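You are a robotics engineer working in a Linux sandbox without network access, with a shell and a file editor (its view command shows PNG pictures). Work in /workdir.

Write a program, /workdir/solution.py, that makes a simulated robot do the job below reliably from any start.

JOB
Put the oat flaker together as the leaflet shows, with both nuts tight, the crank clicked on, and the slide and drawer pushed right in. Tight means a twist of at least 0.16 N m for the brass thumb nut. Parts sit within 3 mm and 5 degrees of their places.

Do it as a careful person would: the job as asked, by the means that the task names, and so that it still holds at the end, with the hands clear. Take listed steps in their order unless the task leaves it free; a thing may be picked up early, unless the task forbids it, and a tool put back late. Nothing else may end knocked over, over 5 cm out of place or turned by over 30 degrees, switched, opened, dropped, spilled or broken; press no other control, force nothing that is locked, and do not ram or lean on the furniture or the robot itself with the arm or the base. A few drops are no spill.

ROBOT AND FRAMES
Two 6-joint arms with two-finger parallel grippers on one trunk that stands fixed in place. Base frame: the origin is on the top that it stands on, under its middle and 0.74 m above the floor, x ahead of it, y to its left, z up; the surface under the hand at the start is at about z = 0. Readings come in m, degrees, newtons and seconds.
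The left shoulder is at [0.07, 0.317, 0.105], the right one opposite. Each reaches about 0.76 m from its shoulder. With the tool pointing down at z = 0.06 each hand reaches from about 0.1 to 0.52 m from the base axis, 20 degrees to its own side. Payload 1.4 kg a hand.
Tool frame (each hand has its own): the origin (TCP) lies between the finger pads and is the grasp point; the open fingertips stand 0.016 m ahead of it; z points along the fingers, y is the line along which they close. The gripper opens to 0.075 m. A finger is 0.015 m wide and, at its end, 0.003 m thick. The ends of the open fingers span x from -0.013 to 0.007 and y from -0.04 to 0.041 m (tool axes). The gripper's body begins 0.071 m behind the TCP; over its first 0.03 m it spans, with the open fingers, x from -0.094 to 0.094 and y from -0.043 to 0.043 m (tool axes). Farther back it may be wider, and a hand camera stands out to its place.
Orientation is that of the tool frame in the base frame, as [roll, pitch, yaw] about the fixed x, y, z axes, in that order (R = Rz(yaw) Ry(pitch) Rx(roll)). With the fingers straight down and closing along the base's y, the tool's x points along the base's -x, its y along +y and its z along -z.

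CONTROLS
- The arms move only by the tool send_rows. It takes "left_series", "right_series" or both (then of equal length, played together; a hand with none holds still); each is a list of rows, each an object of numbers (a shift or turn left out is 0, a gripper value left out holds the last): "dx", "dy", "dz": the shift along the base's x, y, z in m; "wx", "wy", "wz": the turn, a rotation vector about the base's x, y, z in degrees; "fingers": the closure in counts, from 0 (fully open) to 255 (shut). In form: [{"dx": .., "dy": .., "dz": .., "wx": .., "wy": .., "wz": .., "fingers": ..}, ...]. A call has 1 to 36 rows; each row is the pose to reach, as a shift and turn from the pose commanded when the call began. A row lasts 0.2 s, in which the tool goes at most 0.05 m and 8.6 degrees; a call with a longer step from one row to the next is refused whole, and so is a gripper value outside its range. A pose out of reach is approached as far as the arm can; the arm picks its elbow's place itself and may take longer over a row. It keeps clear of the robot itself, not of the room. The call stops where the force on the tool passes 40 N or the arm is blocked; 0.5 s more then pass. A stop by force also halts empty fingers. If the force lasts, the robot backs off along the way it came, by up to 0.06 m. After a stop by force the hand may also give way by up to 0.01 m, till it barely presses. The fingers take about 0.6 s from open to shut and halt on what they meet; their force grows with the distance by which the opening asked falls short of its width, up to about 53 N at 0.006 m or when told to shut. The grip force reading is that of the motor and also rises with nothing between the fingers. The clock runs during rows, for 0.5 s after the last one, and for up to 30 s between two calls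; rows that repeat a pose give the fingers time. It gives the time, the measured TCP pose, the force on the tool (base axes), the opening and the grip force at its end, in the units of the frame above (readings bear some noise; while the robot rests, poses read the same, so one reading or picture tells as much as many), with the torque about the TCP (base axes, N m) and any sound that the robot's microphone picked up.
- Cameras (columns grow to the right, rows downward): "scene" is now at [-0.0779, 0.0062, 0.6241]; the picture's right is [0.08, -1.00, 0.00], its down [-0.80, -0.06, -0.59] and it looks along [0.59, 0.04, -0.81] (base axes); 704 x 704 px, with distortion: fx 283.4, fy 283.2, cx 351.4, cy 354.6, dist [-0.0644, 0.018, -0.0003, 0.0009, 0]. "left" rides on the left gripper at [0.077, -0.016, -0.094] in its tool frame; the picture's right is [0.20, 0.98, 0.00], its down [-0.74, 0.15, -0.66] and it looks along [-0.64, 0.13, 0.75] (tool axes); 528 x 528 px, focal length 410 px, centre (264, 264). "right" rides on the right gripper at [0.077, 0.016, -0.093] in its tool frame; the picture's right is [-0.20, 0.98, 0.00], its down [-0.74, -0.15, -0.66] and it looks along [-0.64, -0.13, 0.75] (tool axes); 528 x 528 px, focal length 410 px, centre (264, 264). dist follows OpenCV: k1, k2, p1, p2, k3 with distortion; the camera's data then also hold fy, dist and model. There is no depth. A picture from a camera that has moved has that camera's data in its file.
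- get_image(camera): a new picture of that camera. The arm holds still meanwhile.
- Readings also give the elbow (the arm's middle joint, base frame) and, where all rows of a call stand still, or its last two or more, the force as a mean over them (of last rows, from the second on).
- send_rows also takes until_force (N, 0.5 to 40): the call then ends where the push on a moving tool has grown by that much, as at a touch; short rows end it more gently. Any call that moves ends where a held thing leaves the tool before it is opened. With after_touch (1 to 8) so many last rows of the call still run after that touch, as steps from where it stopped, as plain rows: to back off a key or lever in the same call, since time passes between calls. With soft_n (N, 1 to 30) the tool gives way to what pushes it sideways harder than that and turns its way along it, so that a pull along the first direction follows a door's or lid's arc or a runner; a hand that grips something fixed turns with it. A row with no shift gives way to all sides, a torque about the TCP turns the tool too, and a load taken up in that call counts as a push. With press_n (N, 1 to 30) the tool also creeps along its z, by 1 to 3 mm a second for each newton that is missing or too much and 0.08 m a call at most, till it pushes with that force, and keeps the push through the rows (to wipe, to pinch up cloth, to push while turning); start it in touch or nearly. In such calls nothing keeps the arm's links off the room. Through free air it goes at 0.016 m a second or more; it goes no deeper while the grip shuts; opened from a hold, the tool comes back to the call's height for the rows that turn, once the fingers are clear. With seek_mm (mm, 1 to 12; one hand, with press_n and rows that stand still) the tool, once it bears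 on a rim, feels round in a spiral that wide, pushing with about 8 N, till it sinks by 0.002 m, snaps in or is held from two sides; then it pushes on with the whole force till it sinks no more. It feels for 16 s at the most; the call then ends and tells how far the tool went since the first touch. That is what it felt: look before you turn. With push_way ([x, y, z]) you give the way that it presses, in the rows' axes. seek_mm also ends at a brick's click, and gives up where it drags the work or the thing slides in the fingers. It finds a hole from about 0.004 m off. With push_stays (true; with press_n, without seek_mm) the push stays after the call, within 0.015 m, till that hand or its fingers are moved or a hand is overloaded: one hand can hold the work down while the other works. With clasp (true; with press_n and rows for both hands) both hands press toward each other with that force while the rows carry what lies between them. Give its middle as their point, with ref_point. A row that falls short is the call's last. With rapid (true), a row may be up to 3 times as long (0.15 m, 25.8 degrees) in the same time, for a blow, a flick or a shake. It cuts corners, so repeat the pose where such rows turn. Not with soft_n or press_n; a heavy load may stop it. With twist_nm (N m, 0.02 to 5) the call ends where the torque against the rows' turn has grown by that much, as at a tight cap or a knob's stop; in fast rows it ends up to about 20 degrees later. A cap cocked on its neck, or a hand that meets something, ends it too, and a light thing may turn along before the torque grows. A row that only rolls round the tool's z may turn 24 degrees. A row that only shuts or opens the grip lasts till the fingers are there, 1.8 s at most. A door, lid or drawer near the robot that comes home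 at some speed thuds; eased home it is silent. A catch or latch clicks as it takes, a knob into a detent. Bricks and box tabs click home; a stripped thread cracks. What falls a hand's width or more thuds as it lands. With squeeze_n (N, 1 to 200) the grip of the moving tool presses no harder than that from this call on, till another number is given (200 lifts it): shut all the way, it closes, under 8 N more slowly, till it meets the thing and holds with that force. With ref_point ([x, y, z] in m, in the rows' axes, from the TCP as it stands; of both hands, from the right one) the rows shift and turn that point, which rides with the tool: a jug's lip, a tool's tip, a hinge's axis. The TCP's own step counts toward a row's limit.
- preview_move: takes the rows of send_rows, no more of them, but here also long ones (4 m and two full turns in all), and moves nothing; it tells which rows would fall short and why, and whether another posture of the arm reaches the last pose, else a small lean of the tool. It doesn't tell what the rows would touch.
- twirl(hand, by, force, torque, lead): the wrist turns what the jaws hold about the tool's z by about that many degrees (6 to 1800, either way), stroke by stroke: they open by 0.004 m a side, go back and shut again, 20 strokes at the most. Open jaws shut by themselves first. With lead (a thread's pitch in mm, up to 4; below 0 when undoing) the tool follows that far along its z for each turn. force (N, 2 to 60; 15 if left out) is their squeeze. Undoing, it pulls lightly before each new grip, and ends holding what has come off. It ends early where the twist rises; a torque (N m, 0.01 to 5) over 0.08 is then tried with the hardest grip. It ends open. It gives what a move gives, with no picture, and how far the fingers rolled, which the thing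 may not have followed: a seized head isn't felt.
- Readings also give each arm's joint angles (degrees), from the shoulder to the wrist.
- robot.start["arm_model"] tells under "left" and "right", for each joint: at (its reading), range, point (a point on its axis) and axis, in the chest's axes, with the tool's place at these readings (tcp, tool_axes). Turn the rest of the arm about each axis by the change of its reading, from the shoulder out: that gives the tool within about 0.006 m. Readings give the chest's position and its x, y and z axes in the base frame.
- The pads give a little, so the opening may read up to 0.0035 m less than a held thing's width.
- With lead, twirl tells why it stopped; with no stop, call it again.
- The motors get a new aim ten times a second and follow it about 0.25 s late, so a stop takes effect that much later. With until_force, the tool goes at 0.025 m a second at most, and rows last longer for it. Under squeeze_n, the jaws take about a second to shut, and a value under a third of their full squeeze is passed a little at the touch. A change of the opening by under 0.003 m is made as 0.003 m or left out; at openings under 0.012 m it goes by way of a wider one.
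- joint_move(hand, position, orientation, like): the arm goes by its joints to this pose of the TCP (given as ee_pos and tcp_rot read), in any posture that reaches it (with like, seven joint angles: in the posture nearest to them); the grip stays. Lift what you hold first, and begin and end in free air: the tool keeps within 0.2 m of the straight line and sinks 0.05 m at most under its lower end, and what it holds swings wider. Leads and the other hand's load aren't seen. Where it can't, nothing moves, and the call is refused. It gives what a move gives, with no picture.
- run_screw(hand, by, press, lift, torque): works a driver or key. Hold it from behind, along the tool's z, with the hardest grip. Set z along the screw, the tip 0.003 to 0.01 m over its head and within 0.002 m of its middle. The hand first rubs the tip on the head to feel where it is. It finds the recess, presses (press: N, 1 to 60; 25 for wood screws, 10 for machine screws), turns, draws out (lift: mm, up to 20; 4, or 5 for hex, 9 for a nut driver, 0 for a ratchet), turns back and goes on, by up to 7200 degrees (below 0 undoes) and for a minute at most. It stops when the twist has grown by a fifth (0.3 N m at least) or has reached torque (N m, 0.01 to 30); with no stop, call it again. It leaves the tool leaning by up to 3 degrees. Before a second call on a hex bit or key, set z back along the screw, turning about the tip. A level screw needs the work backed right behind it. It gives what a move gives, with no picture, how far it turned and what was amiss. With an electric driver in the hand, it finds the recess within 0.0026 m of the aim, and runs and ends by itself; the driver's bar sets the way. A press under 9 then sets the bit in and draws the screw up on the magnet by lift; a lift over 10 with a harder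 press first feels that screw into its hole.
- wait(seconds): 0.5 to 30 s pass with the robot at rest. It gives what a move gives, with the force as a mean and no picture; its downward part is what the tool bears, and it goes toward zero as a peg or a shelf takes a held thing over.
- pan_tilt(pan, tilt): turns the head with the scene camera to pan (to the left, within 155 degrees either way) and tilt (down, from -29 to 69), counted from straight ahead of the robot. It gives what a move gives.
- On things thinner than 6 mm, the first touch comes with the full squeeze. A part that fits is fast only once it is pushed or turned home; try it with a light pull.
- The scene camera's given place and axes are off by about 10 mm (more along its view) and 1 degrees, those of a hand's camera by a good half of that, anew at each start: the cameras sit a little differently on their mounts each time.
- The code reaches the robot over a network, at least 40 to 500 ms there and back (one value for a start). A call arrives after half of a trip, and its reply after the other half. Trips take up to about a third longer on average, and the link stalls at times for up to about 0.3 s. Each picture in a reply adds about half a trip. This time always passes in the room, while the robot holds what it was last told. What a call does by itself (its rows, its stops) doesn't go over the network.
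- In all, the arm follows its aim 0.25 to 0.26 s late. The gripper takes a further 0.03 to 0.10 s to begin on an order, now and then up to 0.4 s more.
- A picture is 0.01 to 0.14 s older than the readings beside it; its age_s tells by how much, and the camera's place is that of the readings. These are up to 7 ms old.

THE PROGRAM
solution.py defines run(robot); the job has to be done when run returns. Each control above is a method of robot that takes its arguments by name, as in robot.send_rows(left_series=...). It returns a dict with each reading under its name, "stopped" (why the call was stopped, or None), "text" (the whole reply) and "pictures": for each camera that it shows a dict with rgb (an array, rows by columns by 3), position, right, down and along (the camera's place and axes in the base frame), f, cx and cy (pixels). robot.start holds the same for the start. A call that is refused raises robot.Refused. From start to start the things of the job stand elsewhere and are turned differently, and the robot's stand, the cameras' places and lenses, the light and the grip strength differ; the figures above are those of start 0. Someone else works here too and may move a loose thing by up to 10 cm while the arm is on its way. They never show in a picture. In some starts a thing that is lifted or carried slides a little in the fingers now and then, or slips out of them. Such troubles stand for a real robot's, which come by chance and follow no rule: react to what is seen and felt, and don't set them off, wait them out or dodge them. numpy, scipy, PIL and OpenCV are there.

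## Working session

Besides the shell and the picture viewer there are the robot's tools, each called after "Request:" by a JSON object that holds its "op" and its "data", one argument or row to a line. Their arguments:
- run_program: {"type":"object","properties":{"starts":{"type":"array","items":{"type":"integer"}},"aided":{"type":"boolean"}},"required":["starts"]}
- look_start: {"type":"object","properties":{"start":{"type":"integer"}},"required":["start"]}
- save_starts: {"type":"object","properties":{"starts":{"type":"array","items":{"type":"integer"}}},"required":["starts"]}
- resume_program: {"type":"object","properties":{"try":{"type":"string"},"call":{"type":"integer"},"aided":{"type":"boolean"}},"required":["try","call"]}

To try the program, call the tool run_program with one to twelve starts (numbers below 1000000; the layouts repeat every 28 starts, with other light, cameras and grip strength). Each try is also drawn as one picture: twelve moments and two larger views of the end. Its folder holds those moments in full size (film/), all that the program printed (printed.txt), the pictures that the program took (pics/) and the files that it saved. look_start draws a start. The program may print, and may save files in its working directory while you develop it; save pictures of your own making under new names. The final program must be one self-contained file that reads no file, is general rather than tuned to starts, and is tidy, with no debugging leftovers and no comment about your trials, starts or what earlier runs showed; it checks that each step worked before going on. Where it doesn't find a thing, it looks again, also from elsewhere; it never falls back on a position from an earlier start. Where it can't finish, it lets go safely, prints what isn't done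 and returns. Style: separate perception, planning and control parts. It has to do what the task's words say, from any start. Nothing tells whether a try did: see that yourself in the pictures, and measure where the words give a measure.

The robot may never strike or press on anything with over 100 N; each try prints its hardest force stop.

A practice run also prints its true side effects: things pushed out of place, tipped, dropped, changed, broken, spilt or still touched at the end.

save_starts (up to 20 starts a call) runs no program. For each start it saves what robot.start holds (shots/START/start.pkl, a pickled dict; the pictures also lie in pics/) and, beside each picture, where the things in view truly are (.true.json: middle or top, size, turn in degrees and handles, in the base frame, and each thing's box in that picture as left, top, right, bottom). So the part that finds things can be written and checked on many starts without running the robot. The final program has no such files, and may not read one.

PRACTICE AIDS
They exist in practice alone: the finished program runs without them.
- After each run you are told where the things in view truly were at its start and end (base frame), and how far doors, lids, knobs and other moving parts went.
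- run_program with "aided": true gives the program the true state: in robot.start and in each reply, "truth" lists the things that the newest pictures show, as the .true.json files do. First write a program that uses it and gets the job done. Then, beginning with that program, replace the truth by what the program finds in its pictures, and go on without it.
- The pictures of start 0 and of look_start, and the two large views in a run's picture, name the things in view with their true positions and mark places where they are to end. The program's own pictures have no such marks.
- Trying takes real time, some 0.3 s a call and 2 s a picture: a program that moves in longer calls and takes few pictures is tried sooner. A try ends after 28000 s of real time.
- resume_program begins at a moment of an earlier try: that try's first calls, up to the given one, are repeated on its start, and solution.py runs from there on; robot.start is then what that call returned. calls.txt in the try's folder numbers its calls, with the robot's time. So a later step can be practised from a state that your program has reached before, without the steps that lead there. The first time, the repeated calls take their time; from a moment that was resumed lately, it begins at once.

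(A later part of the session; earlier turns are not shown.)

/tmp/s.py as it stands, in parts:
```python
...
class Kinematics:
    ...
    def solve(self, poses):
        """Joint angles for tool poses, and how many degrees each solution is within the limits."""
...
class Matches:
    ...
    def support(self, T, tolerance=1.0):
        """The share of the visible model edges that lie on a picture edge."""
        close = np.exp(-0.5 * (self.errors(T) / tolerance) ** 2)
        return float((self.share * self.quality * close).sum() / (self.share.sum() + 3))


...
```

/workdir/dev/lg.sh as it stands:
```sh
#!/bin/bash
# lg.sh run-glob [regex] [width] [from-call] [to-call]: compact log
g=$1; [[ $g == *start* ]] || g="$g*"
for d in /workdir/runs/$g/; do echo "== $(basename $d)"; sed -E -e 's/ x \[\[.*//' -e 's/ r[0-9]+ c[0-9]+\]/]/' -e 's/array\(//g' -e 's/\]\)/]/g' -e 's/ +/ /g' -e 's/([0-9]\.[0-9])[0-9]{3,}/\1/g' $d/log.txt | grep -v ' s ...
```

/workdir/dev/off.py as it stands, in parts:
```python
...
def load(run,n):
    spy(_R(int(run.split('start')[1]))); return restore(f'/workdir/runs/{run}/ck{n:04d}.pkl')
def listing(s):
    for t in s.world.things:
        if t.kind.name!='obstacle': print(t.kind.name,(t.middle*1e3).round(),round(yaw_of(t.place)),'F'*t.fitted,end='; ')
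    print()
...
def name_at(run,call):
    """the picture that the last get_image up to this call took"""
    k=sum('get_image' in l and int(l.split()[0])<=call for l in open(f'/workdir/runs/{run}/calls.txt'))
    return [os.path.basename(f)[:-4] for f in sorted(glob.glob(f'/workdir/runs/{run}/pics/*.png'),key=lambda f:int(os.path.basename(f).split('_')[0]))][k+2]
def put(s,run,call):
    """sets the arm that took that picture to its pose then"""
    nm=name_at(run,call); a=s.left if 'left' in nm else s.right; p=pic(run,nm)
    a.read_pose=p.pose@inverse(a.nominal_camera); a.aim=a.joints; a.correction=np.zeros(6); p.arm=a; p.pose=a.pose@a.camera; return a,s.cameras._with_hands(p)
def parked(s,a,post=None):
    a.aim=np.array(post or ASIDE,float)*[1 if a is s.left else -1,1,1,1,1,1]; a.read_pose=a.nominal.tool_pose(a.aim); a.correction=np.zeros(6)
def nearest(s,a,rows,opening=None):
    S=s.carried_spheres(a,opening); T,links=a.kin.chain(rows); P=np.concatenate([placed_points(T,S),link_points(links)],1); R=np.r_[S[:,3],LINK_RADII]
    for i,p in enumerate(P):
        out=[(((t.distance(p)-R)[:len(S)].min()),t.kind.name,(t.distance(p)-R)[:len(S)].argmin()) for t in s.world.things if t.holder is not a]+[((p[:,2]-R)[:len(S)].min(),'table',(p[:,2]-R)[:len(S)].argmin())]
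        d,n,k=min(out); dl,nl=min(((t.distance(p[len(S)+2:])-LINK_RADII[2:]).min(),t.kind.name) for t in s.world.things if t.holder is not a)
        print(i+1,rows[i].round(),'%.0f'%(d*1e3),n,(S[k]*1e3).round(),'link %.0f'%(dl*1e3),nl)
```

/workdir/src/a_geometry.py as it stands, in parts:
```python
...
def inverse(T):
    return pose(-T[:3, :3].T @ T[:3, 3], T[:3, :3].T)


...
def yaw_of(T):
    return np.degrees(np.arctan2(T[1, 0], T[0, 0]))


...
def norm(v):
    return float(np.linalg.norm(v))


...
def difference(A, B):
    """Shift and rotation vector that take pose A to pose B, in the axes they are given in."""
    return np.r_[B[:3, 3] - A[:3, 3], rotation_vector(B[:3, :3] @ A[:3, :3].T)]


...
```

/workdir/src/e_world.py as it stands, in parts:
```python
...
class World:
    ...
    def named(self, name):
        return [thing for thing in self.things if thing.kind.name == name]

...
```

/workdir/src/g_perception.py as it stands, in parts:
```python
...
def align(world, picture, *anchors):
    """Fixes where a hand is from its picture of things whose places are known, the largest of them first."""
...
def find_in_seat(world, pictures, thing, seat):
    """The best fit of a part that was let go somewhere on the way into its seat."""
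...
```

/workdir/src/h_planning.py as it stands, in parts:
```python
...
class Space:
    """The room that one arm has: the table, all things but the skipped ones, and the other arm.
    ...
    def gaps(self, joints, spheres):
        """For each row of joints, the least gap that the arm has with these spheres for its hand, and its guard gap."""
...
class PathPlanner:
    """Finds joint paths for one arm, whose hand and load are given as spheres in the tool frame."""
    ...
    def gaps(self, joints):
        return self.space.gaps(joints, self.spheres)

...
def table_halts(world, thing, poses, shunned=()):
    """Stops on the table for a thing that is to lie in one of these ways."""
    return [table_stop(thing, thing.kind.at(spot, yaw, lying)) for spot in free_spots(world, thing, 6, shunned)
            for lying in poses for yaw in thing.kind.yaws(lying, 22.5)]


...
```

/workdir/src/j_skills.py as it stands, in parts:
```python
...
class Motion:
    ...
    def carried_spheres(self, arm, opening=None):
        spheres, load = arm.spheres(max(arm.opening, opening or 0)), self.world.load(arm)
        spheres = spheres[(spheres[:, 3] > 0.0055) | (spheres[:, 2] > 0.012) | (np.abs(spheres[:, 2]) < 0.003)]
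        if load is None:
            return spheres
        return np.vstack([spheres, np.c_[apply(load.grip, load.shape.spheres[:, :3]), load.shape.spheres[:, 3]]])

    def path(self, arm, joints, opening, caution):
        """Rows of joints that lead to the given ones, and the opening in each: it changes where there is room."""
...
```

```bash
cd /workdir; cat src/g_perception.py; cat dev/harness.py dev/off.py dev/full.py
```

```text
# =====================================================================================
# Perception: where the things and the hands are
# =====================================================================================

HAND_SPREADS = np.array([0.002, 0.002, 0.002, 0.4, 0.4, 0.4])
ON_TABLE = np.array([0.01, 0.01, 0.0001, 0.05, 0.05, 10])
AS_GRASPED = np.array([0.0005, 0.0001, 0.0005, 0.12, 0.15, 0.12])
IN_HAND = np.array([0.004, 0.0005, 0.004, 0.7, 6, 0.7])
ANYHOW = np.array([0.004, 0.004, 0.004, 5, 5, 5])


def hiding_shapes(world, picture, thing):
    """The other things, in the camera's frame, that may stand in front of a thing."""
    back = inverse(picture.pose)
    target = apply(back, thing.middle)
    found = []
    for other in world.things:
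        middle = apply(back, other.middle)
        along = np.clip(middle @ target / (target @ target), 0, 1)
        if other is not thing and not other.shape.clear and other.kind.name != "obstacle" \
                and norm(middle - along * target) < other.shape.radius + along * thing.shape.radius:
            found.append((other.shape, back @ other.pose, 0.0))
    return found


class Adjustment:
    """Fits things, and the hands that carry them and the cameras, to pictures taken at rest.

    free maps each thing that may be out of place to its spreads: in the base's axes, or in the tool's
    if it is held.  The anchors are taken as they are.  The search for the things begins at the given steps.
    """

    def __init__(self, world, pictures, free, anchors=(), reaches=(16, 6, 4, 3, 2, 2), steps=0.0, hands=HAND_SPREADS):
        self.free, self.things = list(free), list(free) + list(anchors)
        carriers = [picture.arm for picture in pictures] + [thing.holder for thing in free]
        self.arms = [arm for arm in world.arms if arm in carriers]
        self.tools = {arm: displaced(arm.pose, -arm.correction) for arm in self.arms}
        self.before = {thing: (thing.grip if thing.holder else thing.place, thing.middle) for thing in free}
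        pairs = [(picture, thing, hiding_shapes(world, picture, thing)) for thing in self.things for picture in pictures]

        def layout(x):
            self._unpack(x)
            eyes = {p: inverse(self.hands[p.arm] @ p.arm.camera if p.arm else p.pose) for p in pictures}
            return [(p, thing.shape, eyes[p] @ self.poses.get(thing, thing.place), others) for p, thing, others in pairs]

        start = np.concatenate([arm.correction for arm in self.arms] + [np.zeros(6 * len(free)) + steps])
        self.fit = Fit(layout, np.concatenate([hands] * len(self.arms) + list(free.values())), start, reaches)
        counts = np.reshape(self.fit.counts, (len(self.things), -1))
        supports = np.reshape(self.fit.supports, counts.shape)
        self.count = dict(zip(self.things, counts.sum(1)))
        self.support = dict(zip(self.things, (supports * counts).sum(1) / np.maximum(counts.sum(1), 1e-6)))

    def _unpack(self, x):
        steps = x.reshape(-1, 6)
        self.corrections = dict(zip(self.arms, steps))
        self.hands = {arm: displaced(self.tools[arm], step) for arm, step in self.corrections.items()}
        self.poses, self.grips = {}, {}
        for thing, step in zip(self.free, steps[len(self.arms):]):
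            T, middle = self.before[thing]
            if thing.holder:
                self.grips[thing] = displaced(np.eye(4), step) @ T
                self.poses[thing] = self.hands[thing.holder] @ self.grips[thing]
            else:
                self.poses[thing] = displaced(pose(middle), step) @ pose(-middle) @ T

    def merit(self, thing):
        """How many more of a thing's edge points were found than chance would give."""
        return (self.support[thing] - 0.25) * self.count[thing]

    def rank(self, thing):
        """A thing's support, marked down where little of it shows."""
        return self.support[thing] * self.count[thing] / (self.count[thing] + 40)

    def moved(self, thing):
        return apply(self.poses[thing], thing.shape.middle) - self.before[thing][1]

    def accept(self):
        for arm, step in self.corrections.items():
            arm.correction = step.copy()
        for thing in self.free:
            if thing.holder:
                thing.grip = self.grips[thing]
            else:
                thing.place = self.poses[thing]
        return self


def align(world, picture, *anchors):
    """Fixes where a hand is from its picture of things whose places are known, the largest of them first."""
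    arm, base = picture.arm, anchors[0]
    fits = [Adjustment(world, [picture], {}, anchors, (20, 8, 4, 3, 2, 2))]
    if fits[0].support[base] < 0.55:
        steps = np.random.default_rng(0).normal(0, [0.002] * 3 + [1] * 3, (40, 6))
        guesses = [inverse(displaced(arm.pose, step) @ arm.camera) @ base.pose for step in steps]
        for _, T in slide_search(picture, base.shape, guesses, 24, 6, hiding_shapes(world, picture, base), 3):
            arm.correction = difference(fits[0].tools[arm], base.pose @ inverse(arm.camera @ T))
            fits.append(Adjustment(world, [picture], {}, anchors, (8, 6, 4, 3, 2, 2)))
    best = max(fits, key=lambda fit: fit.merit(base))
    best.accept()
    picture.pose = arm.pose @ arm.camera
    if best.support[base] < 0.6 or len(anchors) > 1: show(best, "align")  #D


def spun(thing, yaw, offset=(0, 0, 0)):
    """A thing's pose after a turn about the upright through its middle, and a shift."""
    return pose(thing.middle + offset) @ turn(Z, yaw) @ pose(-thing.middle) @ thing.place


def table_guesses(world, picture, thing, yaws, reach, keep=4):
    """Poses on the table, within the reach of where a thing is believed to lie, that suit the picture."""
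    eye, back, height = picture.pose[:3, 3], inverse(picture.pose), thing.middle[2]
    distance = norm(thing.middle - eye)
    away = unit((thing.middle - eye) * [1, 1, 0])
    step = 4 * distance ** 2 / (picture.f * thing.shape.radius)
    steps = np.arange(-(reach // step), reach // step + 1) * step
    guesses = [back @ spun(thing, yaw, away * d) for yaw in yaws for d in steps]
    window = min(reach * picture.f / distance + 8, 150)
    found = []
    for _, T in slide_search(picture, thing.shape, guesses, window, 5, hiding_shapes(world, picture, thing), 4 * keep):
        T = picture.pose @ T
        ray = apply(T, thing.shape.middle) - eye
        spot = eye + ray * (height - eye[2]) / min(ray[2], -1e-3)
        place = spun(thing, yaw_of(T @ inverse(thing.place)), spot - thing.middle)
        new = all(norm(difference(place, other) * [1, 1, 1, 0, 0, 0.0004]) > 0.003 for other in found)
        if new and not world.taken(spot, thing):
            found.append(place)
    return found[:keep]


def find_on_table(world, picture, thing, reach, most=180):
    """The best fit of a thing on the table, near where it is believed to lie and turned by so much at the most; or None."""
    believed, middle, guesses, trials = thing.place, thing.middle, [], []
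    for thing.place in [thing.kind.at(middle, 0, lying) for lying in thing.kind.lying] if thing.tumbled else [believed]:
        guesses += table_guesses(world, picture, thing, thing.kind.yaws(thing.place, min(7.5, most), most), reach)
    for thing.place in guesses:
        trials.append(Adjustment(world, [picture], {thing: ON_TABLE}, reaches=(12, 9, 6, 4, 3, 2, 2)))
    thing.place = believed
    return max(trials, key=lambda trial: trial.rank(thing), default=None)


def find_again(world, picture, thing):
    """The best fit of a thing on the table whose pose is known to within some millimetres."""
    fits = [Adjustment(world, [picture], {thing: ON_TABLE / 4}, reaches=(24, 10, 5, 3, 2, 2)),
            find_on_table(world, picture, thing, 0.01, 5)]
    return max(filter(None, fits), key=lambda fit: fit.rank(thing) - 8 * norm(fit.moved(thing)))


def slips(picture, thing, spreads):
    """Steps by which a held thing may have drooped under its weight, or slid as its hand's picture suggests."""
    camera, middle = thing.holder.camera, apply(thing.grip, thing.shape.middle)
    droop = np.r_[0, 0, 0, 100 * np.cross(middle, -thing.holder.pose[2, :3])]
    steps = np.random.default_rng(0).normal(0, spreads, (250, 6))
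    guesses = [inverse(camera) @ displaced(np.eye(4), step) @ thing.grip for step in steps]
    slid = [camera @ T @ inverse(thing.grip) for _, T in slide_search(picture, thing.shape, guesses, 14, 6, keep=3)]
    return [droop * part for part in (0.5, 1, 1.5) if norm(droop) > 2] + [difference(np.eye(4), T) for T in slid]


def find_in_hand(world, pictures, thing, anchors=()):
    """Fits a held thing, which stays as it was grasped unless the pictures clearly show otherwise."""
    thing.grip = thing.grasped
    spreads = IN_HAND + 40 * abs(apply(thing.grip, thing.shape.middle)[1]) * np.r_[0, 0, 0, 1, 0, 1]
    unmoved = Adjustment(world, pictures, {thing: AS_GRASPED}, anchors)
    fits = [Adjustment(world, pictures, {thing: spreads}, anchors, (24, 12, 8, 6, 4, 3, 2, 2))]
    if max(unmoved.support[thing], fits[0].support[thing]) < 0.6:
        fits += [Adjustment(world, pictures, {thing: spreads}, anchors, (12, 8, 6, 4, 3, 2, 2), step)
                 for step in slips(pictures[0], thing, spreads)]
    moved = max(fits, key=lambda fit: fit.merit(thing))
    if moved.merit(thing) < unmoved.merit(thing) + 0.1 * unmoved.count[thing]:
        return unmoved.accept()
    thing.grasped = moved.grips[thing]
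    return moved.accept()


def find_in_seat(world, pictures, thing, seat):
    """The best fit of a part that was let go somewhere on the way into its seat."""
    believed, trials = thing.place, []
    for thing.place in seat.guesses(believed):
        trials.append(Adjustment(world, pictures, {thing: ANYHOW / 4}, [seat.base], (10, 6, 4, 3, 2, 2)))
        if trials[-1].support[thing] > 0.72:
            break
    thing.place = believed
    return max(trials, key=lambda trial: trial.merit(thing))


def slot_darkness(world, picture, hopper, end):
    """How much darker than the wall above and below it is where the slot would be at one end; None if hidden."""
    points = MM * np.array([((HOPPER_FRONT + 0.1) * end, y, np.mean(MOUTH) + dz)
                            for dz in np.arange(-9, 10) for y in range(-20, 21, 4)])
    T = inverse(picture.pose) @ hopper.pose
    seen = apply(T, points)
    pixels = picture.project(seen)
    shown = picture.inside(pixels) & (-end * T[:3, 0] @ unit(seen[0]) > 0.3)
    for shape, place, grow in picture.blockers + hiding_shapes(world, picture, hopper) + [(hopper.shape, T, 0.0)]:
        shown &= ~shape.hides(inverse(place)[:3, 3], apply(inverse(place), seen), grow)
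    columns = shown.reshape(19, -1).all(0)
    if columns.sum() < 4:
        return None
    profile = np.median(picture.sample(pixels).mean(2).reshape(19, -1)[:, columns], axis=1)
    return 1 - profile[6:13].min() / min(profile[:3].mean(), profile[-3:].mean())


def find_anyhow(picture, shape, T, spreads, window, count=60):
    """The best fit of a shape that is about at T in the camera's frame: its support and its pose."""
    random = np.random.default_rng(0)
    guesses = [nudged(T, random.normal(0, spreads) * (k > 0), shape.middle) for k in range(count)]
    best = (0.0, T)
    for _, guess in slide_search(picture, shape, guesses, window, 6, keep=4):
        fit = Fit(lambda x: [(picture, shape, nudged(guess, x, shape.middle), ())], spreads, reaches=(8, 6, 4, 3, 2, 2))
        best = max(best, (fit.supports[0], fit.items[0][2]), key=lambda pair: pair[0])
        if best[0] > 0.7:
            break
    return best


def camera_on_hand(arm, picture):
    """Where the camera sits on the hand, found from the outline of the fingers; and how well that fits."""
    picture.blockers = []
    outline, T = outline_shape(arm.opening / MM), inverse(arm.nominal_camera)
    spreads = np.array([0.004, 0.004, 0.008, 0.5, 0.5, 0.5])
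    guesses = [pose(step) @ T for step in np.random.default_rng(0).normal(0, 1.3 * spreads[:3], (300, 3))]
    fits = [Fit(lambda x: [(picture, outline, displaced(np.eye(4), x) @ T, ())], spreads,
                np.r_[(guess @ inverse(T))[:3, 3], 0, 0, 0], (12, 8, 5, 3, 2))
            for _, guess in slide_search(picture, outline, guesses, 8, 6)]
    best = max(fits, key=lambda fit: fit.supports[0])
    return best.supports[0], inverse(best.items[0][2])


class Calibration:
    """Finds the frame's place and the errors of both arms from sightings of the frame."""

    NOISE = np.array([0.0005] * 3 + [0.12] * 3)
    FRAME_SPREADS = np.array([0.03, 0.03, 3.0])

    def __init__(self, world):
        self.world, self.first_guess = world, world.frame.place
        self.sightings = {arm: [] for arm in world.arms}
        self._adopt(np.zeros(3 + 2 * len(Kinematics.ERROR_SPREADS)))

    def add(self, arm, frame_in_camera):
        self.sightings[arm].append((arm.joints, inverse(arm.camera @ frame_in_camera)))
        self._adopt(least_squares(self._misfit, self.x, loss="soft_l1", f_scale=2.0, max_nfev=8).x)

    def _adopt(self, x):
        self.x, (self.world.frame.place, models) = x, self._models(x)
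        for arm, model in zip(self.world.arms, models):
            arm.kin = model

    def _models(self, x):
        dx, dy, yaw = x[:3] * self.FRAME_SPREADS
        errors = Kinematics.USUAL_ERRORS + x[3:].reshape(2, -1) * Kinematics.ERROR_SPREADS
        return (shift(dx, dy) @ self.first_guess @ turn(Z, yaw),
                [Kinematics(arm.nominal.description, e) for arm, e in zip(self.world.arms, errors)])

    def _misfit(self, x):
        frame, models = self._models(x)
        rows = [x]
        for arm, model in zip(self.world.arms, models):
            if self.sightings[arm]:
                joints, tools = map(np.array, zip(*self.sightings[arm]))
                expected, seen = model.chain(joints)[0], frame @ tools
                turned = Rotation.from_matrix(seen[:, :3, :3] @ expected[:, :3, :3].transpose(0, 2, 1))
                miss = np.c_[seen[:, :3, 3] - expected[:, :3, 3], turned.as_rotvec(degrees=True)]
                rows.append((miss / self.NOISE).ravel())
        return np.concatenate(rows)


class Cameras:
    """Takes the pictures, and tells each one where it was taken from and which hands are in the way."""

    def __init__(self, robot, world):
        self.robot, self.world = robot, world
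        self.head_error = np.eye(4)

    def of_head(self, pan=0):
        self.robot.pan_tilt(pan=pan, tilt=54)
        picture = Picture(self.robot.get_image(camera="scene")["pictures"]["scene"])
        picture.pose = picture.pose @ self.head_error
        return self._with_hands(picture)

    def align_head(self, picture):
        """Learns from the frame how the head's camera sits."""
        frame, spreads = self.world.frame, np.array([0.002, 0.002, 0.004, 0.25, 0.25, 0.25])
        believed = inverse(picture.pose) @ frame.place
        support, seen = find_anyhow(picture, FRAME, believed, 2 * spreads, 25, 10)
        if support < 0.5:
            return
        fit = Fit(lambda x: [(picture, FRAME, displaced(np.eye(4), x) @ believed, ())], spreads,
                  difference(np.eye(4), seen @ inverse(believed)))
        self.head_error = inverse(displaced(np.eye(4), fit.x))

    def of_hand(self, arm):
        picture = Picture(self.robot.get_image(camera=arm.side)["pictures"][arm.side])
        arm.read_pose = picture.pose @ inverse(arm.nominal_camera)
        picture.arm, picture.pose = arm, arm.pose @ arm.camera
        return self._with_hands(picture)

    def _with_hands(self, picture):
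        picture.blockers = [(hand_shape(int(round(arm.opening / MM))), inverse(picture.pose) @ arm.pose,
                             0.001 if arm is picture.arm else 0.002) for arm in self.world.arms]
        return picture
"""development only: loads src, logs, checkpoints, overlays"""
import os
os.environ['OMP_NUM_THREADS']=os.environ['OPENBLAS_NUM_THREADS']='1'
import glob, pickle, time, sys, json, traceback, io
for _f in sorted(glob.glob('/workdir/src/*.py')): exec(compile(open(_f).read(),_f,'exec'))
cv2.setNumThreads(1)
np.set_printoptions(precision=2,suppress=True,linewidth=170)
_log=open('log.txt','a',buffering=1); T0=time.time(); U=np.array([1e3,1e3,1e3,1,1,1])
class Spy:
    def __init__(s,robot,n=0): s._r=robot; s.start=robot.start; s.n=n; s.Refused=robot.Refused; s.t=0; s.last_truth=[]; s.keep(robot.start)
    def keep(s,r):
        s.t=r.get('t',s.t)
        if r.get('truth'): s.last_truth=r['truth']
    def __getattr__(s,name):
        f=getattr(s._r,name)
        def g(**k):
            r=f(**k); s.n+=1; s.keep(r); s.last=r
            extra={a:b for a,b in k.items() if 'series' not in a and a!='camera'}
            if name=='preview_move': return r
            if r.get('stopped') or 'out of reach' in r.get('text','') or 'sound' in r.get('text','').lower() or VERBOSE and extra: log('  call',name,extra,'stopped:',r.get('stopped'),'|',' / '.join(l for l in r['text'].split('\n') if not l.startswith(('left_','right_','chest','head','t:','truth','left joints','right joints')))[:500])
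            odd={a:b for a,b in r.items() if not a.startswith(('left_','right_','chest','head pan','truth','left joints','right joints')) and a not in ('t','text','pictures','stopped','taken','stops so far') and not a.startswith('stopped in') and 'out of reach' not in a}
            for a in [a for a in odd if a.startswith('hardest')]:
                if s.__dict__.get('hard')==odd[a]: del odd[a]
                else: s.hard=odd[a]
            if odd and name!='preview_move': log('  ODD',name,str(odd)[:300])
            return r
        return g
SPY=None; VERBOSE=False
def log(*a):
    print('[%d %.0fs r%.0f c%.0f]'%(SPY.n,SPY.t,time.time()-T0,time.process_time()) if SPY else '',*a,file=_log)
def overlay(items,size=None,gamma=0.75):
    pic=items[0][0]; pts=[pic.project(apply(T,sh.points[visible_edges(pic,sh,T,o)])) for _,sh,T,o in items]
    k=1.5; box=np.array([0,0,pic.size])
    if size and len(pts[0]):
        lo,hi=pts[0].min(0),pts[0].max(0); w=max((hi-lo).max()*1.5+30,160); box=np.array([*((lo+hi)/2-w/2),w]); k=size/w
    n=size or int(box[2]*k); M=np.array([[k,0,-box[0]*k],[0,k,-box[1]*k]])
    im=(255*(np.clip(cv2.warpAffine(pic.rgb,M,(n,n),flags=cv2.INTER_CUBIC),0,255)/255)**gamma).astype(np.uint8)
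    for P,c in zip(pts,[(0,255,0),(0,255,255),(255,255,0),(255,0,255)]*9):
        for p in (P-box[:2])*k: cv2.circle(im,(int(p[0]*8),int(p[1]*8)),6,c,-1,cv2.LINE_AA,3)
    return im[::-1,::-1].copy() if pic.size==528 else im
def show(adj,name,size=None):
    items=adj.fit.items
    for i,pic in enumerate(dict.fromkeys(it[0] for it in items)):
        cv2.imwrite('o%04d_%s%s.jpg'%(SPY.n,name.replace(' ','_'),'_b'*i),overlay([it for it in items if it[0] is pic],size)[...,::-1])
    log('  fit',name,' '.join('%s %.2f/%d'%(t.kind.name,adj.support[t],adj.count[t]) for t in adj.things),'x',(adj.fit.x.reshape(-1,6)*U).round(1).tolist())
class _P(pickle.Pickler):
    def persistent_id(s,o):
        if isinstance(o,Spy): return ('robot',)
        if isinstance(o,Kind) and KINDS.get(o.name) is o: return ('kind',o.name)
        if isinstance(o,Shape):
            for k in KINDS.values():
                if k.shape is o: return ('shape',k.name)
        if isinstance(o,type(log)) and globals().get(o.__name__) is o: return ('class',o.__name__)
        if isinstance(o,type) and globals().get(o.__name__) is o and o.__module__ not in sys.builtin_module_names and o.__name__ in OWN: return ('class',o.__name__)
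class _U(pickle.Unpickler):
    def persistent_load(s,p): return {'robot':lambda:SPY,'kind':lambda:KINDS[p[1]],'shape':lambda:KINDS[p[1]].shape,'class':lambda:globals()[p[1]]}[p[0]]()
import re
OWN={'DevJob'}|{m for _f in glob.glob('/workdir/src/*.py') for m in re.findall(r'^class (\w+)',open(_f).read(),re.M)}
def checkpoint(job,name=''):
    with open('ck%04d.pkl'%SPY.n,'wb') as f: _P(f).dump(job)
    log('CHECKPOINT',name)
def restore(path,cls=None):
    SPY.n=int(path[-8:-4]); job=_U(open(path,'rb')).load()
    if cls: job.__class__=cls
    job.__dict__.setdefault('random',np.random.default_rng(0))
    for a in job.arms: a.__dict__.setdefault('refused',[]); a.__dict__.setdefault('trail',a.aim[None]); a.__dict__.setdefault('trend',a.heading.copy())
    return job
def keep(pic,name):
    if pic is not None: cv2.imwrite('o%04d_%s.jpg'%(SPY.n,name),(255*(pic.rgb[::-1,::-1,::-1]/255)**.7).astype(np.uint8),[1,97])
def start_number(): return int(re.findall(r'start(\d+)',os.getcwd())[0])
def spy(robot):
    global SPY; SPY=Spy(robot); return SPY
NAMES={'bronze bush':'bush','long roller':'long roller','short roller':'short roller','clear guard':'guard','bearing clamp':'clamp','oat hopper':'hopper','feed slide':'slide','hopper lid':'lid','flake drawer':'drawer','brass thumb nut':'nut','flaker crank':'crank'}
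def truth_in_frame(job,name):
    F=inverse(job.world.frame.place)
    return [((apply(F,t['centre'])*1e3).round(1).tolist(),round(t['yaw']),t['tilt']) for t in getattr(SPY,'last_truth',[]) if NAMES.get(t['name'])==name]
class DevJob(Job):
    until=None
    def survey(s):
        if s.world.frame is None:
            Job.survey(s); log('frame',s.world.frame.place[:2,3]*1e3,yaw_of(s.world.frame.place)); checkpoint(s,'calibrated')
    def persist(s,step):
        if step.done: return
        if step.title==s.until: raise KeyboardInterrupt('stop')
        Job.persist(s,step); checkpoint(s,step.title)
def go(s):
    try: s.run()
    except (Exception,KeyboardInterrupt): log(traceback.format_exc())
def ck(run,title):
    d='/workdir/runs/%s_start%d'%(run,start_number())
    n=int([l for l in open(d+'/log.txt') if 'CHECKPOINT '+title in l][0][1:].split()[0]); return '%s/ck%04d.pkl'%(d,n)
"""exec this for offline work with checkpoints: s=load('037_start24',111)"""
import os; os.chdir('/tmp')
exec(open('/workdir/dev/harness.py').read())
class _R:
    Refused=KeyError
    def __init__(s,n): s.start=pickle.load(open(f'/workdir/shots/{n%28}/start.pkl','rb'))
def load(run,n):
    spy(_R(int(run.split('start')[1]))); return restore(f'/workdir/runs/{run}/ck{n:04d}.pkl')
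def listing(s):
    for t in s.world.things:
        if t.kind.name!='obstacle': print(t.kind.name,(t.middle*1e3).round(),round(yaw_of(t.place)),'F'*t.fitted,end='; ')
    print()
def pic(run,name):
    d=json.load(open(f'/workdir/runs/{run}/pics/{name}.json')); d['rgb']=cv2.imread(f'/workdir/runs/{run}/pics/{name}.png')[...,::-1].copy(); return Picture(d)
def names(run,cam='scene'): return [os.path.basename(f)[:-4] for f in sorted(glob.glob(f'/workdir/runs/{run}/pics/*{cam}.png'),key=lambda f:int(os.path.basename(f).split('_')[0]))]
def fresh(run):
    """a job with parked arms and the first overview picture"""
    spy(_R(int(run.split('start')[1]))); s=DevJob(SPY)
    for a,g in zip(s.arms,(1,-1)): a.aim=np.array(BEHIND,float)*[g,1,1,1,1,1]; a.read_pose=a.nominal.tool_pose(a.aim)
    return s,s.cameras._with_hands(pic(run,names(run)[1]))
def name_at(run,call):
    """the picture that the last get_image up to this call took"""
    k=sum('get_image' in l and int(l.split()[0])<=call for l in open(f'/workdir/runs/{run}/calls.txt'))
    return [os.path.basename(f)[:-4] for f in sorted(glob.glob(f'/workdir/runs/{run}/pics/*.png'),key=lambda f:int(os.path.basename(f).split('_')[0]))][k+2]
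def put(s,run,call):
    """sets the arm that took that picture to its pose then"""
    nm=name_at(run,call); a=s.left if 'left' in nm else s.right; p=pic(run,nm)
    a.read_pose=p.pose@inverse(a.nominal_camera); a.aim=a.joints; a.correction=np.zeros(6); p.arm=a; p.pose=a.pose@a.camera; return a,s.cameras._with_hands(p)
def parked(s,a,post=None):
    a.aim=np.array(post or ASIDE,float)*[1 if a is s.left else -1,1,1,1,1,1]; a.read_pose=a.nominal.tool_pose(a.aim); a.correction=np.zeros(6)
def nearest(s,a,rows,opening=None):
    S=s.carried_spheres(a,opening); T,links=a.kin.chain(rows); P=np.concatenate([placed_points(T,S),link_points(links)],1); R=np.r_[S[:,3],LINK_RADII]
    for i,p in enumerate(P):
        out=[(((t.distance(p)-R)[:len(S)].min()),t.kind.name,(t.distance(p)-R)[:len(S)].argmin()) for t in s.world.things if t.holder is not a]+[((p[:,2]-R)[:len(S)].min(),'table',(p[:,2]-R)[:len(S)].argmin())]
        d,n,k=min(out); dl,nl=min(((t.distance(p[len(S)+2:])-LINK_RADII[2:]).min(),t.kind.name) for t in s.world.things if t.holder is not a)
        print(i+1,rows[i].round(),'%.0f'%(d*1e3),n,(S[k]*1e3).round(),'link %.0f'%(dl*1e3),nl)
exec(open('/workdir/dev/harness.py').read())
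def run(robot):
    go(DevJob(spy(robot)))
    import resource; log('mem',resource.getrusage(resource.RUSAGE_SELF).ru_maxrss//1024)
```

```bash
cd /workdir; cp -r src snap/s13; N=60 dev/lg.sh 057_start76 '.' 170 780 900; ls runs/057_start76/ck*
```

```text
== 057_start76
[782 1329s] fit locate slide slide 0.82/351
[782 1329s] moves slide [ 238.12 -356.03 8.6 ] [('right', 6, [ 0.5 , -0. , -0.87], [263.42, -52.33])]
[785 1333s] fit before grasp slide 0.80/254
[787 1336s] closed 29.1 28.8 [ 0.15 0.61 -1.68 -0.07 -0.01 0.11] [-0.7 0.4 0.8]
[789 1338s] fit sight slide 0.78/138
[797 1350s] fit sight slide 0.81/337 hopper 0.79/665
[800 1352s] fit sight slide 0.77/361 hopper 0.79/635
[800 1352s] hover [-1.03 1.37 0.92 0.29 0.13 -0.26] [ 0. -0. 0.]
[801 1357s] entered 0 short 0.4 [-0.32 0.09 -0.76 0.03 -0.02 0.26] [-1.1 -0.7 -2.3]
[802 1359s] sunk 1.5 short -0.8 [ 0.91 0.35 -0.19 0.41 0.13 0.25] [-1.8 -2. -2.9]
[807 1362s] fit inspect slide 0.72/356 hopper 0.74/733
[807 1362s] error slide [-41.63 0.01 -0.19 -0.2 -0.1 -0.32]
[813 1373s] fit align hopper 0.87/444 slide 0.79/130
[815 1378s] pushed 3 None [-3.23 0.01 1.37 0.08 -0.42 -0.1 ] [-9.3 -2.5 1.8]
[820 1387s] fit inspect slide 0.78/89 hopper 0.84/555
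[820 1387s] error slide [ 1.22 0.83 -0.45 -0.2 -1.51 -0.62]
[820 1387s] CHECKPOINT slide
[823 1392s] fit locate drawer drawer 0.81/551
[823 1392s] moves drawer [ 323.93 -509.54 28.24] [('right', 95, [ 0. , 0.87, -0.5 ], [247.56, -52.08])]
[826 1396s] fit before grasp drawer 0.68/244
[828 1399s] closed 11.5 11.5 [ 0.01 -0.04 -0.15 0.03 -0.02 -0.23] [0.4 0.2 1.4]
[830 1400s] fit sight drawer 0.75/163
[830 1400s] no path right 0
[830 1400s] TROUBLE drawer the right arm has no way there
[839 1416s] fit locate drawer drawer 0.84/559
[839 1416s] moves drawer [ 261.24 -502.31 28.25] [('right', 33, [ 0., 0., -1.], [132.24, 8.5 ]), ('left', 61, [-0. , -0.87, -0.5 ], [247.56, -52.08])]
[842 1421s] fit before grasp drawer 0.74/469
[844 1425s] closed 4.5 4.7 [ 0.58 -0.3 -1.49 -0.04 0.12 -0.13] [-0.3 -1.6 2.7]
[846 1426s] fit sight drawer 0.74/376
[846 1426s] no path right 0
[846 1426s] TROUBLE drawer the right arm has no way there
[855 1442s] fit locate drawer drawer 0.87/485
[855 1442s] moves drawer [ 260.25 -501.72 28.25] [('right', 3, [ 0., 0., -1.], [129.95, 20. ]), ('left', 61, [-0. , -0.87, -0.5 ], [247.56, -52.08])]
[858 1445s] fit before grasp drawer 0.79/439
[860 1448s] closed 4.5 4.7 [ 0.04 0.94 -0.89 0.19 0.21 -0.18] [-0.7 -1.2 2.4]
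[862 1450s] fit sight drawer 0.69/302
[862 1450s] no path right 0
[862 1450s] TROUBLE drawer the right arm has no way there
[871 1466s] fit locate drawer drawer 0.87/504
[871 1466s] moves drawer [ 263.33 -501.53 28.25] [('right', 33, [ 0., 0., -1.], [129.95, 20. ]), ('left', 61, [-0. , -0.87, -0.5 ], [247.56, -52.08])]
[874 1469s] fit before grasp drawer 0.80/453
[876 1472s] closed 4.5 4.7 [ 0.54 -0.43 -0.69 0.12 0.13 -0.01] [-0.5 0.6 0.8]
[878 1474s] fit sight drawer 0.76/376
[880 1479s] call send_rows {} stopped: stopped in row 21 (right hand): the held thing left the tool; the commanded pose is now the measured one | heard: thud / stopped in
[880 1479s] ODD send_rows {'heard': 'thud'}
[880 1479s] TROUBLE drawer an arm was stopped: stopped in row 21 (right hand): the held thing left the tool; the commanded pose is now the measured one
[889 1497s] ODD send_rows {'the left upper arm leant on something, up to 18 N': ''}
[895 1504s] call send_rows {} stopped: stopped in row 11 (left hand): the arm was blocked (upper arm on something outside); the commanded pose is now the measured one | t
[895 1504s] ODD send_rows {'the left upper arm leant on something, up to 43 N': '', 'hardest press of base, trunk or arm so far': '33 N'}
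[897 1505s] call send_rows {} stopped: stopped in row 2 (left hand): the arm was blocked (upper arm on something outside); the commanded pose is now the measured one | th
[897 1505s] ODD send_rows {'the left upper arm leant on something, up to 35 N': '', 'hardest press of base, trunk or arm so far': '33 N'}
[899 1506s] call send_rows {} stopped: stopped in row 2 (left hand): the arm was blocked (upper arm on something outside); the commanded pose is now the measured one | th
[899 1506s] ODD send_rows {'the left upper arm leant on something, up to 41 N': '', 'hardest press of base, trunk or arm so far': '38 N'}
runs/057_start76/ck0061.pkl
runs/057_start76/ck0083.pkl
runs/057_start76/ck0121.pkl
runs/057_start76/ck0149.pkl
runs/057_start76/ck0229.pkl
runs/057_start76/ck0263.pkl
runs/057_start76/ck0291.pkl
runs/057_start76/ck0366.pkl
runs/057_start76/ck0388.pkl
runs/057_start76/ck0416.pkl
runs/057_start76/ck0444.pkl
runs/057_start76/ck0549.pkl
runs/057_start76/ck0644.pkl
runs/057_start76/ck0721.pkl
runs/057_start76/ck0760.pkl
runs/057_start76/ck0820.pkl
```

```bash
cd /workdir; N=70 dev/lg.sh 057_start72 '.' 150 820 990; ls runs/057_start72/ck* | tail -5
```

```text
== 057_start72
[823 1592s] fit inspect hopper 0.69/1011 frame 0.65/257
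[823 1592s] error hopper [-0.37 -1.37 0.37 0.1 -0.08 -0.24]
[823 1592s] CHECKPOINT hopper
[829 1605s] fit locate slide slide 0.79/397
[829 1605s] moves slide [ 308.4 -306.67 8.61] [('right', 13, [ 0., 0., -1.], [148. , 48.96]), ('left', 6, [ 0.5 , 0. , -0.87], [256.26, 1.68])]
[832 1609s] fit before grasp slide 0.73/229
[834 1614s] closed 29.0 28.8 [-0.2 -0.78 0.24 0.4 0.19 -0.17] [1. 0.5 1.5]
[836 1615s] fit sight slide 0.80/198
[836 1615s] no path right 0
[836 1615s] TROUBLE slide the right arm has no way there
[836 1615s] no path right 0
[836 1615s] no path right 0
[836 1615s] no path right 0
[845 1652s] fit locate slide slide 0.80/333
[845 1652s] moves slide [137.99 -77.62 8.6 ] [('left', 6, [ 0.5 , 0. , -0.87], [256.26, 1.68])]
[847 1658s] no path left 0
[847 1658s] moves slide [137.99 -77.62 8.6 ] [('left', 12, [ 0., 0., -1.], [257.83, 477.83]), ('left', 6, [ 0.5 , 0. , -0.87], [256.26, 1.68])]
[847 1658s] no path left 0
[847 1658s] moves slide [137.99 -77.62 8.6 ] [('right', 13, [ 0., 0., -1.], [128. , -51.04]), ('left', 6, [ 0.5 , 0. , -0.87], [256.26, 1.68])]
[850 1676s] fit before grasp slide 0.73/220
[852 1680s] closed 29.0 28.8 [-0.31 0.45 -0.29 -0.09 -0.09 -0.08] [ 0.1 -1.9 0.9]
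[854 1682s] fit sight slide 0.74/196
[863 1693s] fit locate slide slide 0.82/391
[863 1693s] moves slide [141.62 -79.53 8.6 ] [('left', 6, [ 0.5 , 0. , -0.87], [256.26, 1.68])]
[868 1708s] fit before grasp slide 0.77/237
[870 1713s] closed 29.0 28.8 [-1.37 -0.02 -0.02 0.12 -0.18 0.1 ] [-0.1 -0.5 3.3]
[872 1714s] fit sight slide 0.68/132
[880 1726s] fit sight slide 0.75/335 hopper 0.77/692
[883 1730s] fit sight slide 0.73/365 hopper 0.76/658
[883 1730s] hover [-1.32 -2.21 -1.25 0.21 -0.24 -0.11] [0. 0. 0.]
[884 1735s] entered 0 short 1.4 [-1.22 0.49 0.16 -0.16 0.04 -0.29] [-0.3 1.9 -1.7]
[885 1737s] sunk 1.5 short -0.9 [ 0.97 -1.23 -0.13 -0.17 0.13 -0.24] [-0.4 4.7 -4.5]
[890 1741s] fit inspect slide 0.65/337 hopper 0.66/668
[890 1741s] error slide [-39.14 -0.26 -0.77 0.34 -0.47 0.13]
[896 1754s] fit align hopper 0.75/507 slide 0.70/94
[898 1760s] pushed 3 None [-5.15 1.14 -4.58 0.86 0.11 -0.51] [-7.3 2.1 1.1]
[903 1770s] fit inspect slide 0.67/131 hopper 0.76/549
[903 1770s] error slide [ 0.1 -1.14 -0.33 0.19 1.23 1.23]
[903 1770s] CHECKPOINT slide
[908 1781s] fit locate drawer drawer 0.82/510
[908 1781s] moves drawer [ 275.91 -436.81 28.25] [('right', 75, [ 0. , -0.17, -0.98], [240.66, 2.57])]
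[911 1787s] fit before grasp drawer 0.81/533
[913 1791s] closed 11.5 11.5 [ 0.21 -0.68 -2.22 0.1 0.17 -0.23] [-0.2 -1.2 0.3]
[915 1793s] fit sight drawer 0.73/386
[922 1808s] preview 16 right (row 15: the arm would meet the other arm; short by 0.018 m and 1.0 degrees; another posture of the 
[927 1812s] preview 16 right (row 4: the arm would meet the other arm; short by 0.004 m and 0.0 degrees; no clear posture reaches
[933 1815s] fit sight drawer 0.73/732 frame 0.68/528
[936 1819s] fit sight drawer 0.72/767 frame 0.68/492
[936 1819s] hover [-1.09 2.65 1.51 0.58 0.14 0.13] [ 0. -0. 0.]
[937 1824s] entered 0 short 0.9 [-1.04 -2.62 -2.41 -0.6 0.17 -0.23] [-0.3 1.9 -0.4]
[938 1826s] sunk 1.5 short -0.9 [ 0.84 0.01 1.84 0.32 0.19 -0.11] [-1.6 -2.1 -1.6]
[943 1829s] fit inspect drawer 0.64/696 frame 0.65/530
[943 1829s] error drawer [-47.62 0.94 -0.28 0.24 0.18 -0.46]
[948 1846s] fit align frame 0.69/256 drawer 0.71/161
[950 1853s] pushed 3 None [-4.61 2.61 5.47 1.21 -0.51 -1.09] [-9.6 3. 5.6]
[955 1862s] fit inspect drawer 0.57/285 frame 0.64/446
[955 1862s] error drawer [ 0.42 -1.11 0.52 0.24 -0.83 0.62]
[955 1862s] CHECKPOINT drawer
[955 1862s] no path left 0
[955 1862s] retrace left 31 31 [-1.59 -1.59 -1.59 -1.59 -0.44 0.67 1.83 3.14 4.58 6.24 8.12 10.24 12.64 15.36 16.35 15.83 16.5 18.51 21.89 24.07 22.54
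 19.47 17.5 15.92]
[956 1875s] no path left 0
[956 1875s] no path left 0
[956 1875s] retrace left 31 3 [15.92 21.38 15.91 -1.59 -0.44 0.67 1.83 3.14 4.58 6.24 8.12 10.24 12.64 15.36 16.35 15.83 16.5 18.51 21.89 24.07 22.54 
 19.47 17.5 15.92]
[957 1888s] no path left 0
[957 1888s] no path left 0
[957 1888s] retrace left 31 3 [15.91 13.85 5.63 -1.59 -0.44 0.67 1.83 3.14 4.58 6.24 8.12 10.24 12.64 15.36 16.35 15.83 16.5 18.51 21.89 24.07 22.54 2
 19.47 17.5 15.92]
[958 1899s] no path left 0
runs/057_start72/ck0794.pkl
runs/057_start72/ck0823.pkl
runs/057_start72/ck0903.pkl
runs/057_start72/ck0955.pkl
runs/057_start72/ck0990.pkl
```

```bash
cd /workdir; cat > /tmp/a.py <<'E'
exec(open('/workdir/dev/off.py').read())
run='057_start76'; s=load(run,820); listing(s)
print(s.left.aim,s.right.aim)
parked(s,s.left)
a,p=put(s,run,846); d=s.world.named('drawer')[0]
a.opening=.0045
g=d.kind.grasps[33]; d.holder,d.grasp,d.width=a,33,.0045; d.grip=d.grasped=inverse(g)
print(a.aim, d.middle)
nearest(s,a,a.aim[None])
P=PathPlanner(Space(s.world,a),s.carried_spheres(a),s.random); print(P.gaps(a.aim[None]))
for st in table_halts(s.world,d,d.kind.halting):
    if norm(st.place[:2,3]-[.132,.0085])<.012:
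        tool=st.route[0]@g; q,sl=a.kin.solve([tool]); print(st.place[:2,3],yaw_of(st.place),q,sl,P.gaps(q))
        if sl>2:
            nearest(s,a,q); t=time.time(); print([P.path(a.aim,q[0],m) is not None for m in (.02,.01,.005)],time.time()-t)
E
python3 /tmp/a.py
```

```text
nut [346.  -1. 156.] 45 F; nut [ 345. -104.  155.] 0 F; drawer [ 326. -509.   28.] -100 ; clamp [ 345. -104.  135.] 180 F; clamp [346.  -1. 135.] 180 F; hopper [346. -53. 189.] 0 F; frame [338. -53.  79.] 0 ; bush [361.  -1. 119.] 0 F; bush [330.  -1. 119.] 180 F; lid [ 473. -471.   19.] 2 ; bowl [ 662. -592.   37.] -1 ; leaflet [657. 242. 132.] -1 ; bush [ 361. -104.  119.] 0 F; bush [ 330. -104.  119.] 180 F; roller rest [471. 200.  12.] 11 ; long roller [330. -58. 117.] 0 F; short roller [361. -53. 117.] 0 F; guard block [254. 238.   9.] 8 ; guard [307. -52. 109.] 0 F; guard [384. -53. 109.] 0 F; crank [ 330. -170.   80.] 0 F; slide [335. -53. 168.] 0 F; 
[85. -5. 85. 60. 90.  0.] [ 71.64 -11.02 104.47  62.02 133.12  -1.78]
[-52.39  -2.5  117.53  64.37  90.28  84.88] [ 0.26 -0.5   0.06]
1 [-52.  -2. 118.  64.  90.  85.] 30 table [28. 82. 48.  0.] link 227 obstacle
[[0.03 0.13]]
[0.13 0.02] 0.0 [[ 64.55   9.56 103.77  65.34  88.95  66.78]] [22.66] [[0.02 0.05]]
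1 [ 65.  10. 104.  65.  89.  67.] 18 obstacle [  87.   15. -105.   20.] link 35 hopper
[True, False, False] 7.160790920257568
[0.13 0.01] 22.500000000000004 [[64.04 13.59 98.84 66.26 89.01 43.78]] [21.74] [[0.03 0.07]]
1 [64. 14. 99. 66. 89. 44.] 27 hopper [-80. -26. -82.  20.] link 30 hopper
[False, False, False] 9.677014112472534
[ 0.14 -0.  ] 45.0 [[64.8  17.58 93.65 67.44 89.06 22.04]] [20.56] [[0.02 0.1 ]]
1 [65. 18. 94. 67. 89. 22.] 23 hopper [-80. -26. -82.  20.] link 36 hopper
[False, False, False] 9.428015947341919
```

```bash
cd /workdir; cat > /tmp/b.py <<'E'
exec(open('/workdir/dev/off.py').read())
run='057_start72'; s=load(run,955); listing(s)
print(s.left.aim,s.right.aim)
a=s.left
nearest(s,a,a.aim[None]); nearest(s,a,a.trail[::3])
P=PathPlanner(Space(s.world,a),s.carried_spheres(a),s.random); print(P.gaps(a.aim[None]))
q=np.array(ASIDE,float); print(P.gaps(q[None]))
print([P.path(a.trail[0],q,m) is not None for m in (.02,.01,.005)])
E
python3 /tmp/b.py; sed -n 985,1010p runs/057_start72/calls.txt | cut -c1-150; N=25 dev/lg.sh 057_start72 '.' 150 958 1000
```

```text
nut [339. -48. 156.] 151 F; nut [338.  55. 155.] 46 F; clamp [339. -48. 135.] 1 F; clamp [338.  55. 135.] -179 F; bush [354.  55. 119.] 1 F; slide [328.   2. 168.] 0 F; drawer [319.   3.  47.] 1 F; frame [331.   3.  79.] 1 ; hopper [338.   2. 189.] 0 F; lid [ 556. -343.   19.] 8 ; bowl [ 660. -534.   37.] 0 ; bush [323.  55. 119.] 1 F; leaflet [636. 233. 132.] 1 ; crank [ 325. -114.   80.] 1 F; bush [355. -48. 119.] -179 F; bush [324. -48. 119.] 1 F; roller rest [451. 184.  12.] 11 ; long roller [323.  -3. 118.] 1 F; short roller [354.   4. 118.] 1 F; guard block [354. 328.   9.] 1 ; guard [377.   4. 109.] -179 F; guard [301.   3. 109.] -179 F; 
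[-74.2   -0.37 121.69  31.13  52.76  22.16] [-85.  -5.  85.  60.  90.   0.]
1 [-74.  -0. 122.  31.  53.  22.] -2 frame [ 6. 39. 14.  2.] link 56 obstacle
1 [-74.   2. 122.  37.  51. -96.] 16 slide [-84. -50. -60.  12.] link 57 obstacle
2 [-74.   2. 122.  36.  51. -81.] 22 slide [-84. -50. -60.  12.] link 57 obstacle
3 [-74.   2. 122.  35.  51. -64.] 22 obstacle [  87.  -17. -105.   20.] link 57 obstacle
4 [-74.   1. 122.  34.  51. -48.] 22 hopper [-84.  50. -60.  12.] link 57 obstacle
5 [-74.   1. 122.  34.  52. -30.] 22 slide [-84.  50. -60.  12.] link 57 obstacle
6 [-74.   0. 122.  33.  52. -16.] 16 slide [-84.  50. -60.  12.] link 56 obstacle
7 [-74.   0. 122.  32.  52.  -2.] 13 frame [-4. 39. 14.  2.] link 56 obstacle
8 [-74.  -0. 122.  32.  52.   8.] 6 frame [-4. 39. 14.  2.] link 56 obstacle
9 [-74.  -0. 122.  31.  53.  16.] 2 frame [-4. 39. 14.  2.] link 56 obstacle
10 [-74.  -0. 122.  31.  53.  22.] -2 frame [ 6. 39. 14.  2.] link 56 obstacle
[[-0.   0.1]]
[[0.06 0.19]]
[False, False, False]
985 1952.1 s send_rows
986 1953.1 s send_rows
987 1954.7 s send_rows
988 1955.9 s send_rows
989 1956.2 s get_image
990 1956.8 s get_image
991 1957.6 s preview_move
992 1962.2 s send_rows
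993 1962.6 s preview_move
994 1967.6 s send_rows
995 1968.7 s joint_move
== 057_start72
[958 1899s] no path left 0
[962 1912s] fit locate lid lid 0.74/308
[962 1912s] moves lid [ 556.21 -338.1 19.35] [('right', 99, [ 0.32, 0.56, -0.76], [338.14, 1.92])]
[968 1926s] fit before grasp lid 0.68/175
[970 1930s] closed 24.5 25.8 [ 0.77 0.24 1.06 0.19 0.38 -0.14] [-1. -0.3 3. ]
[972 1932s] fit sight lid 0.44/201
[980 1942s] fit sight lid 0.77/480 hopper 0.72/1056
[983 1946s] fit sight lid 0.76/481 hopper 0.71/923
[983 1946s] hover [ 0.11 -0.39 -2.62 -0.59 0.35 0.2 ] [ 0. -0. 0.]
[984 1951s] entered 0 short 2.1 [-0.36 0.46 2.23 0.2 -0.39 -0.12] [-1.8 -0.5 -2.7]
[985 1952s] sunk 1.5 short 0.2 [-0.36 0.48 0.4 0.2 -0.38 -0.12] [0.2 0.6 0.3]
[990 1956s] fit inspect lid 0.75/499 hopper 0.75/742
[990 1956s] error lid [-0.41 1.13 0.12 0.27 0.24 0.24]
[990 1956s] CHECKPOINT lid
[995 1969s] END
[995 1969s] mem 204
```

```bash
cd /workdir; ls runs/057_start72 | grep -v '^o0\|^ck' ; cat > /tmp/c.py <<'E'
exec(open('/workdir/dev/off.py').read())
run='057_start72'; s=load(run,955)
sl=s.world.named('slide')[0]; hop=s.world.named('hopper')[0]; seat=s.steps[-3].seat
for call in (903,933,936,943,948,955,980,983,990):
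    parked(s,s.left); parked(s,s.right)
    for c in (call-1,call):
        try: a,p=put(s,run,c)
        except Exception as e: continue
        nm=name_at(run,c)
        if c<call and name_at(run,call)==nm: continue
        a.opening=.075 if call not in (948,) else 0
        align(s.world,p,hop if call>960 or call==903 else s.world.frame)
        sl.place=seat.home
        f=find_in_seat(s.world,[p],sl,seat)
        print(call,nm,'%.2f/%d hop %.2f/%d'%(f.support[sl],f.count[sl],f.support[hop],f.count[hop]),difference(seat.home,f.poses[sl])*U)
E
python3 /tmp/c.py
```

```text
calls.txt
film
film.png
log.txt
pics
printed.txt
solution.py
903 958_left 0.68/134 hop 0.64/541 [-27.99   0.5   -0.36   0.24   0.88   1.12]
903 966_left 0.65/143 hop 0.77/546 [-1.13 -0.48  0.02  0.37  1.65  1.31]
933 995_right 0.00/0 hop 0.00/0 [0. 0. 0. 0. 0. 0.]
933 996_left 0.82/79 hop 0.78/384 [-1.17 -3.05 -0.66 -0.48 -0.2   4.86]
936 998_right 0.00/0 hop 0.00/0 [0. 0. 0. 0. 0. 0.]
936 999_left 0.78/79 hop 0.76/383 [-1.17 -3.   -0.72 -0.2  -0.55  4.83]
943 1005_right 0.70/12 hop 0.25/1 [-3.65 -0.26  1.   -0.47  0.69  0.33]
943 1006_left 0.00/0 hop 0.75/281 [0. 0. 0. 0. 0. 0.]
948 1006_left 0.54/115 hop 0.70/403 [-10.02   0.39   3.84   0.02   2.65  -0.09]
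948 1011_left 0.64/80 hop 0.55/108 [-0.68 -0.48  1.58 -0.31  1.66  0.44]
955 1011_left 0.64/80 hop 0.55/108 [-0.68 -0.48  1.58 -0.31  1.66  0.44]
955 1018_left 0.00/0 hop 0.44/25 [0. 0. 0. 0. 0. 0.]
980 1043_right 0.00/0 hop 0.21/547 [0. 0. 0. 0. 0. 0.]
980 1044_left 0.66/144 hop 0.72/934 [-1.39 -2.3  -0.83 -0.11 -0.89  1.22]
983 1046_right 0.00/0 hop 0.23/652 [0. 0. 0. 0. 0. 0.]
983 1047_left 0.66/144 hop 0.63/937 [-1.3  -2.4  -0.91 -0.08 -0.86  1.52]
990 1053_right 0.00/0 hop 0.29/728 [0. 0. 0. 0. 0. 0.]
990 1054_left 0.65/144 hop 0.57/930 [-1.27 -2.28 -0.83 -0.38 -0.92  1.39]
```

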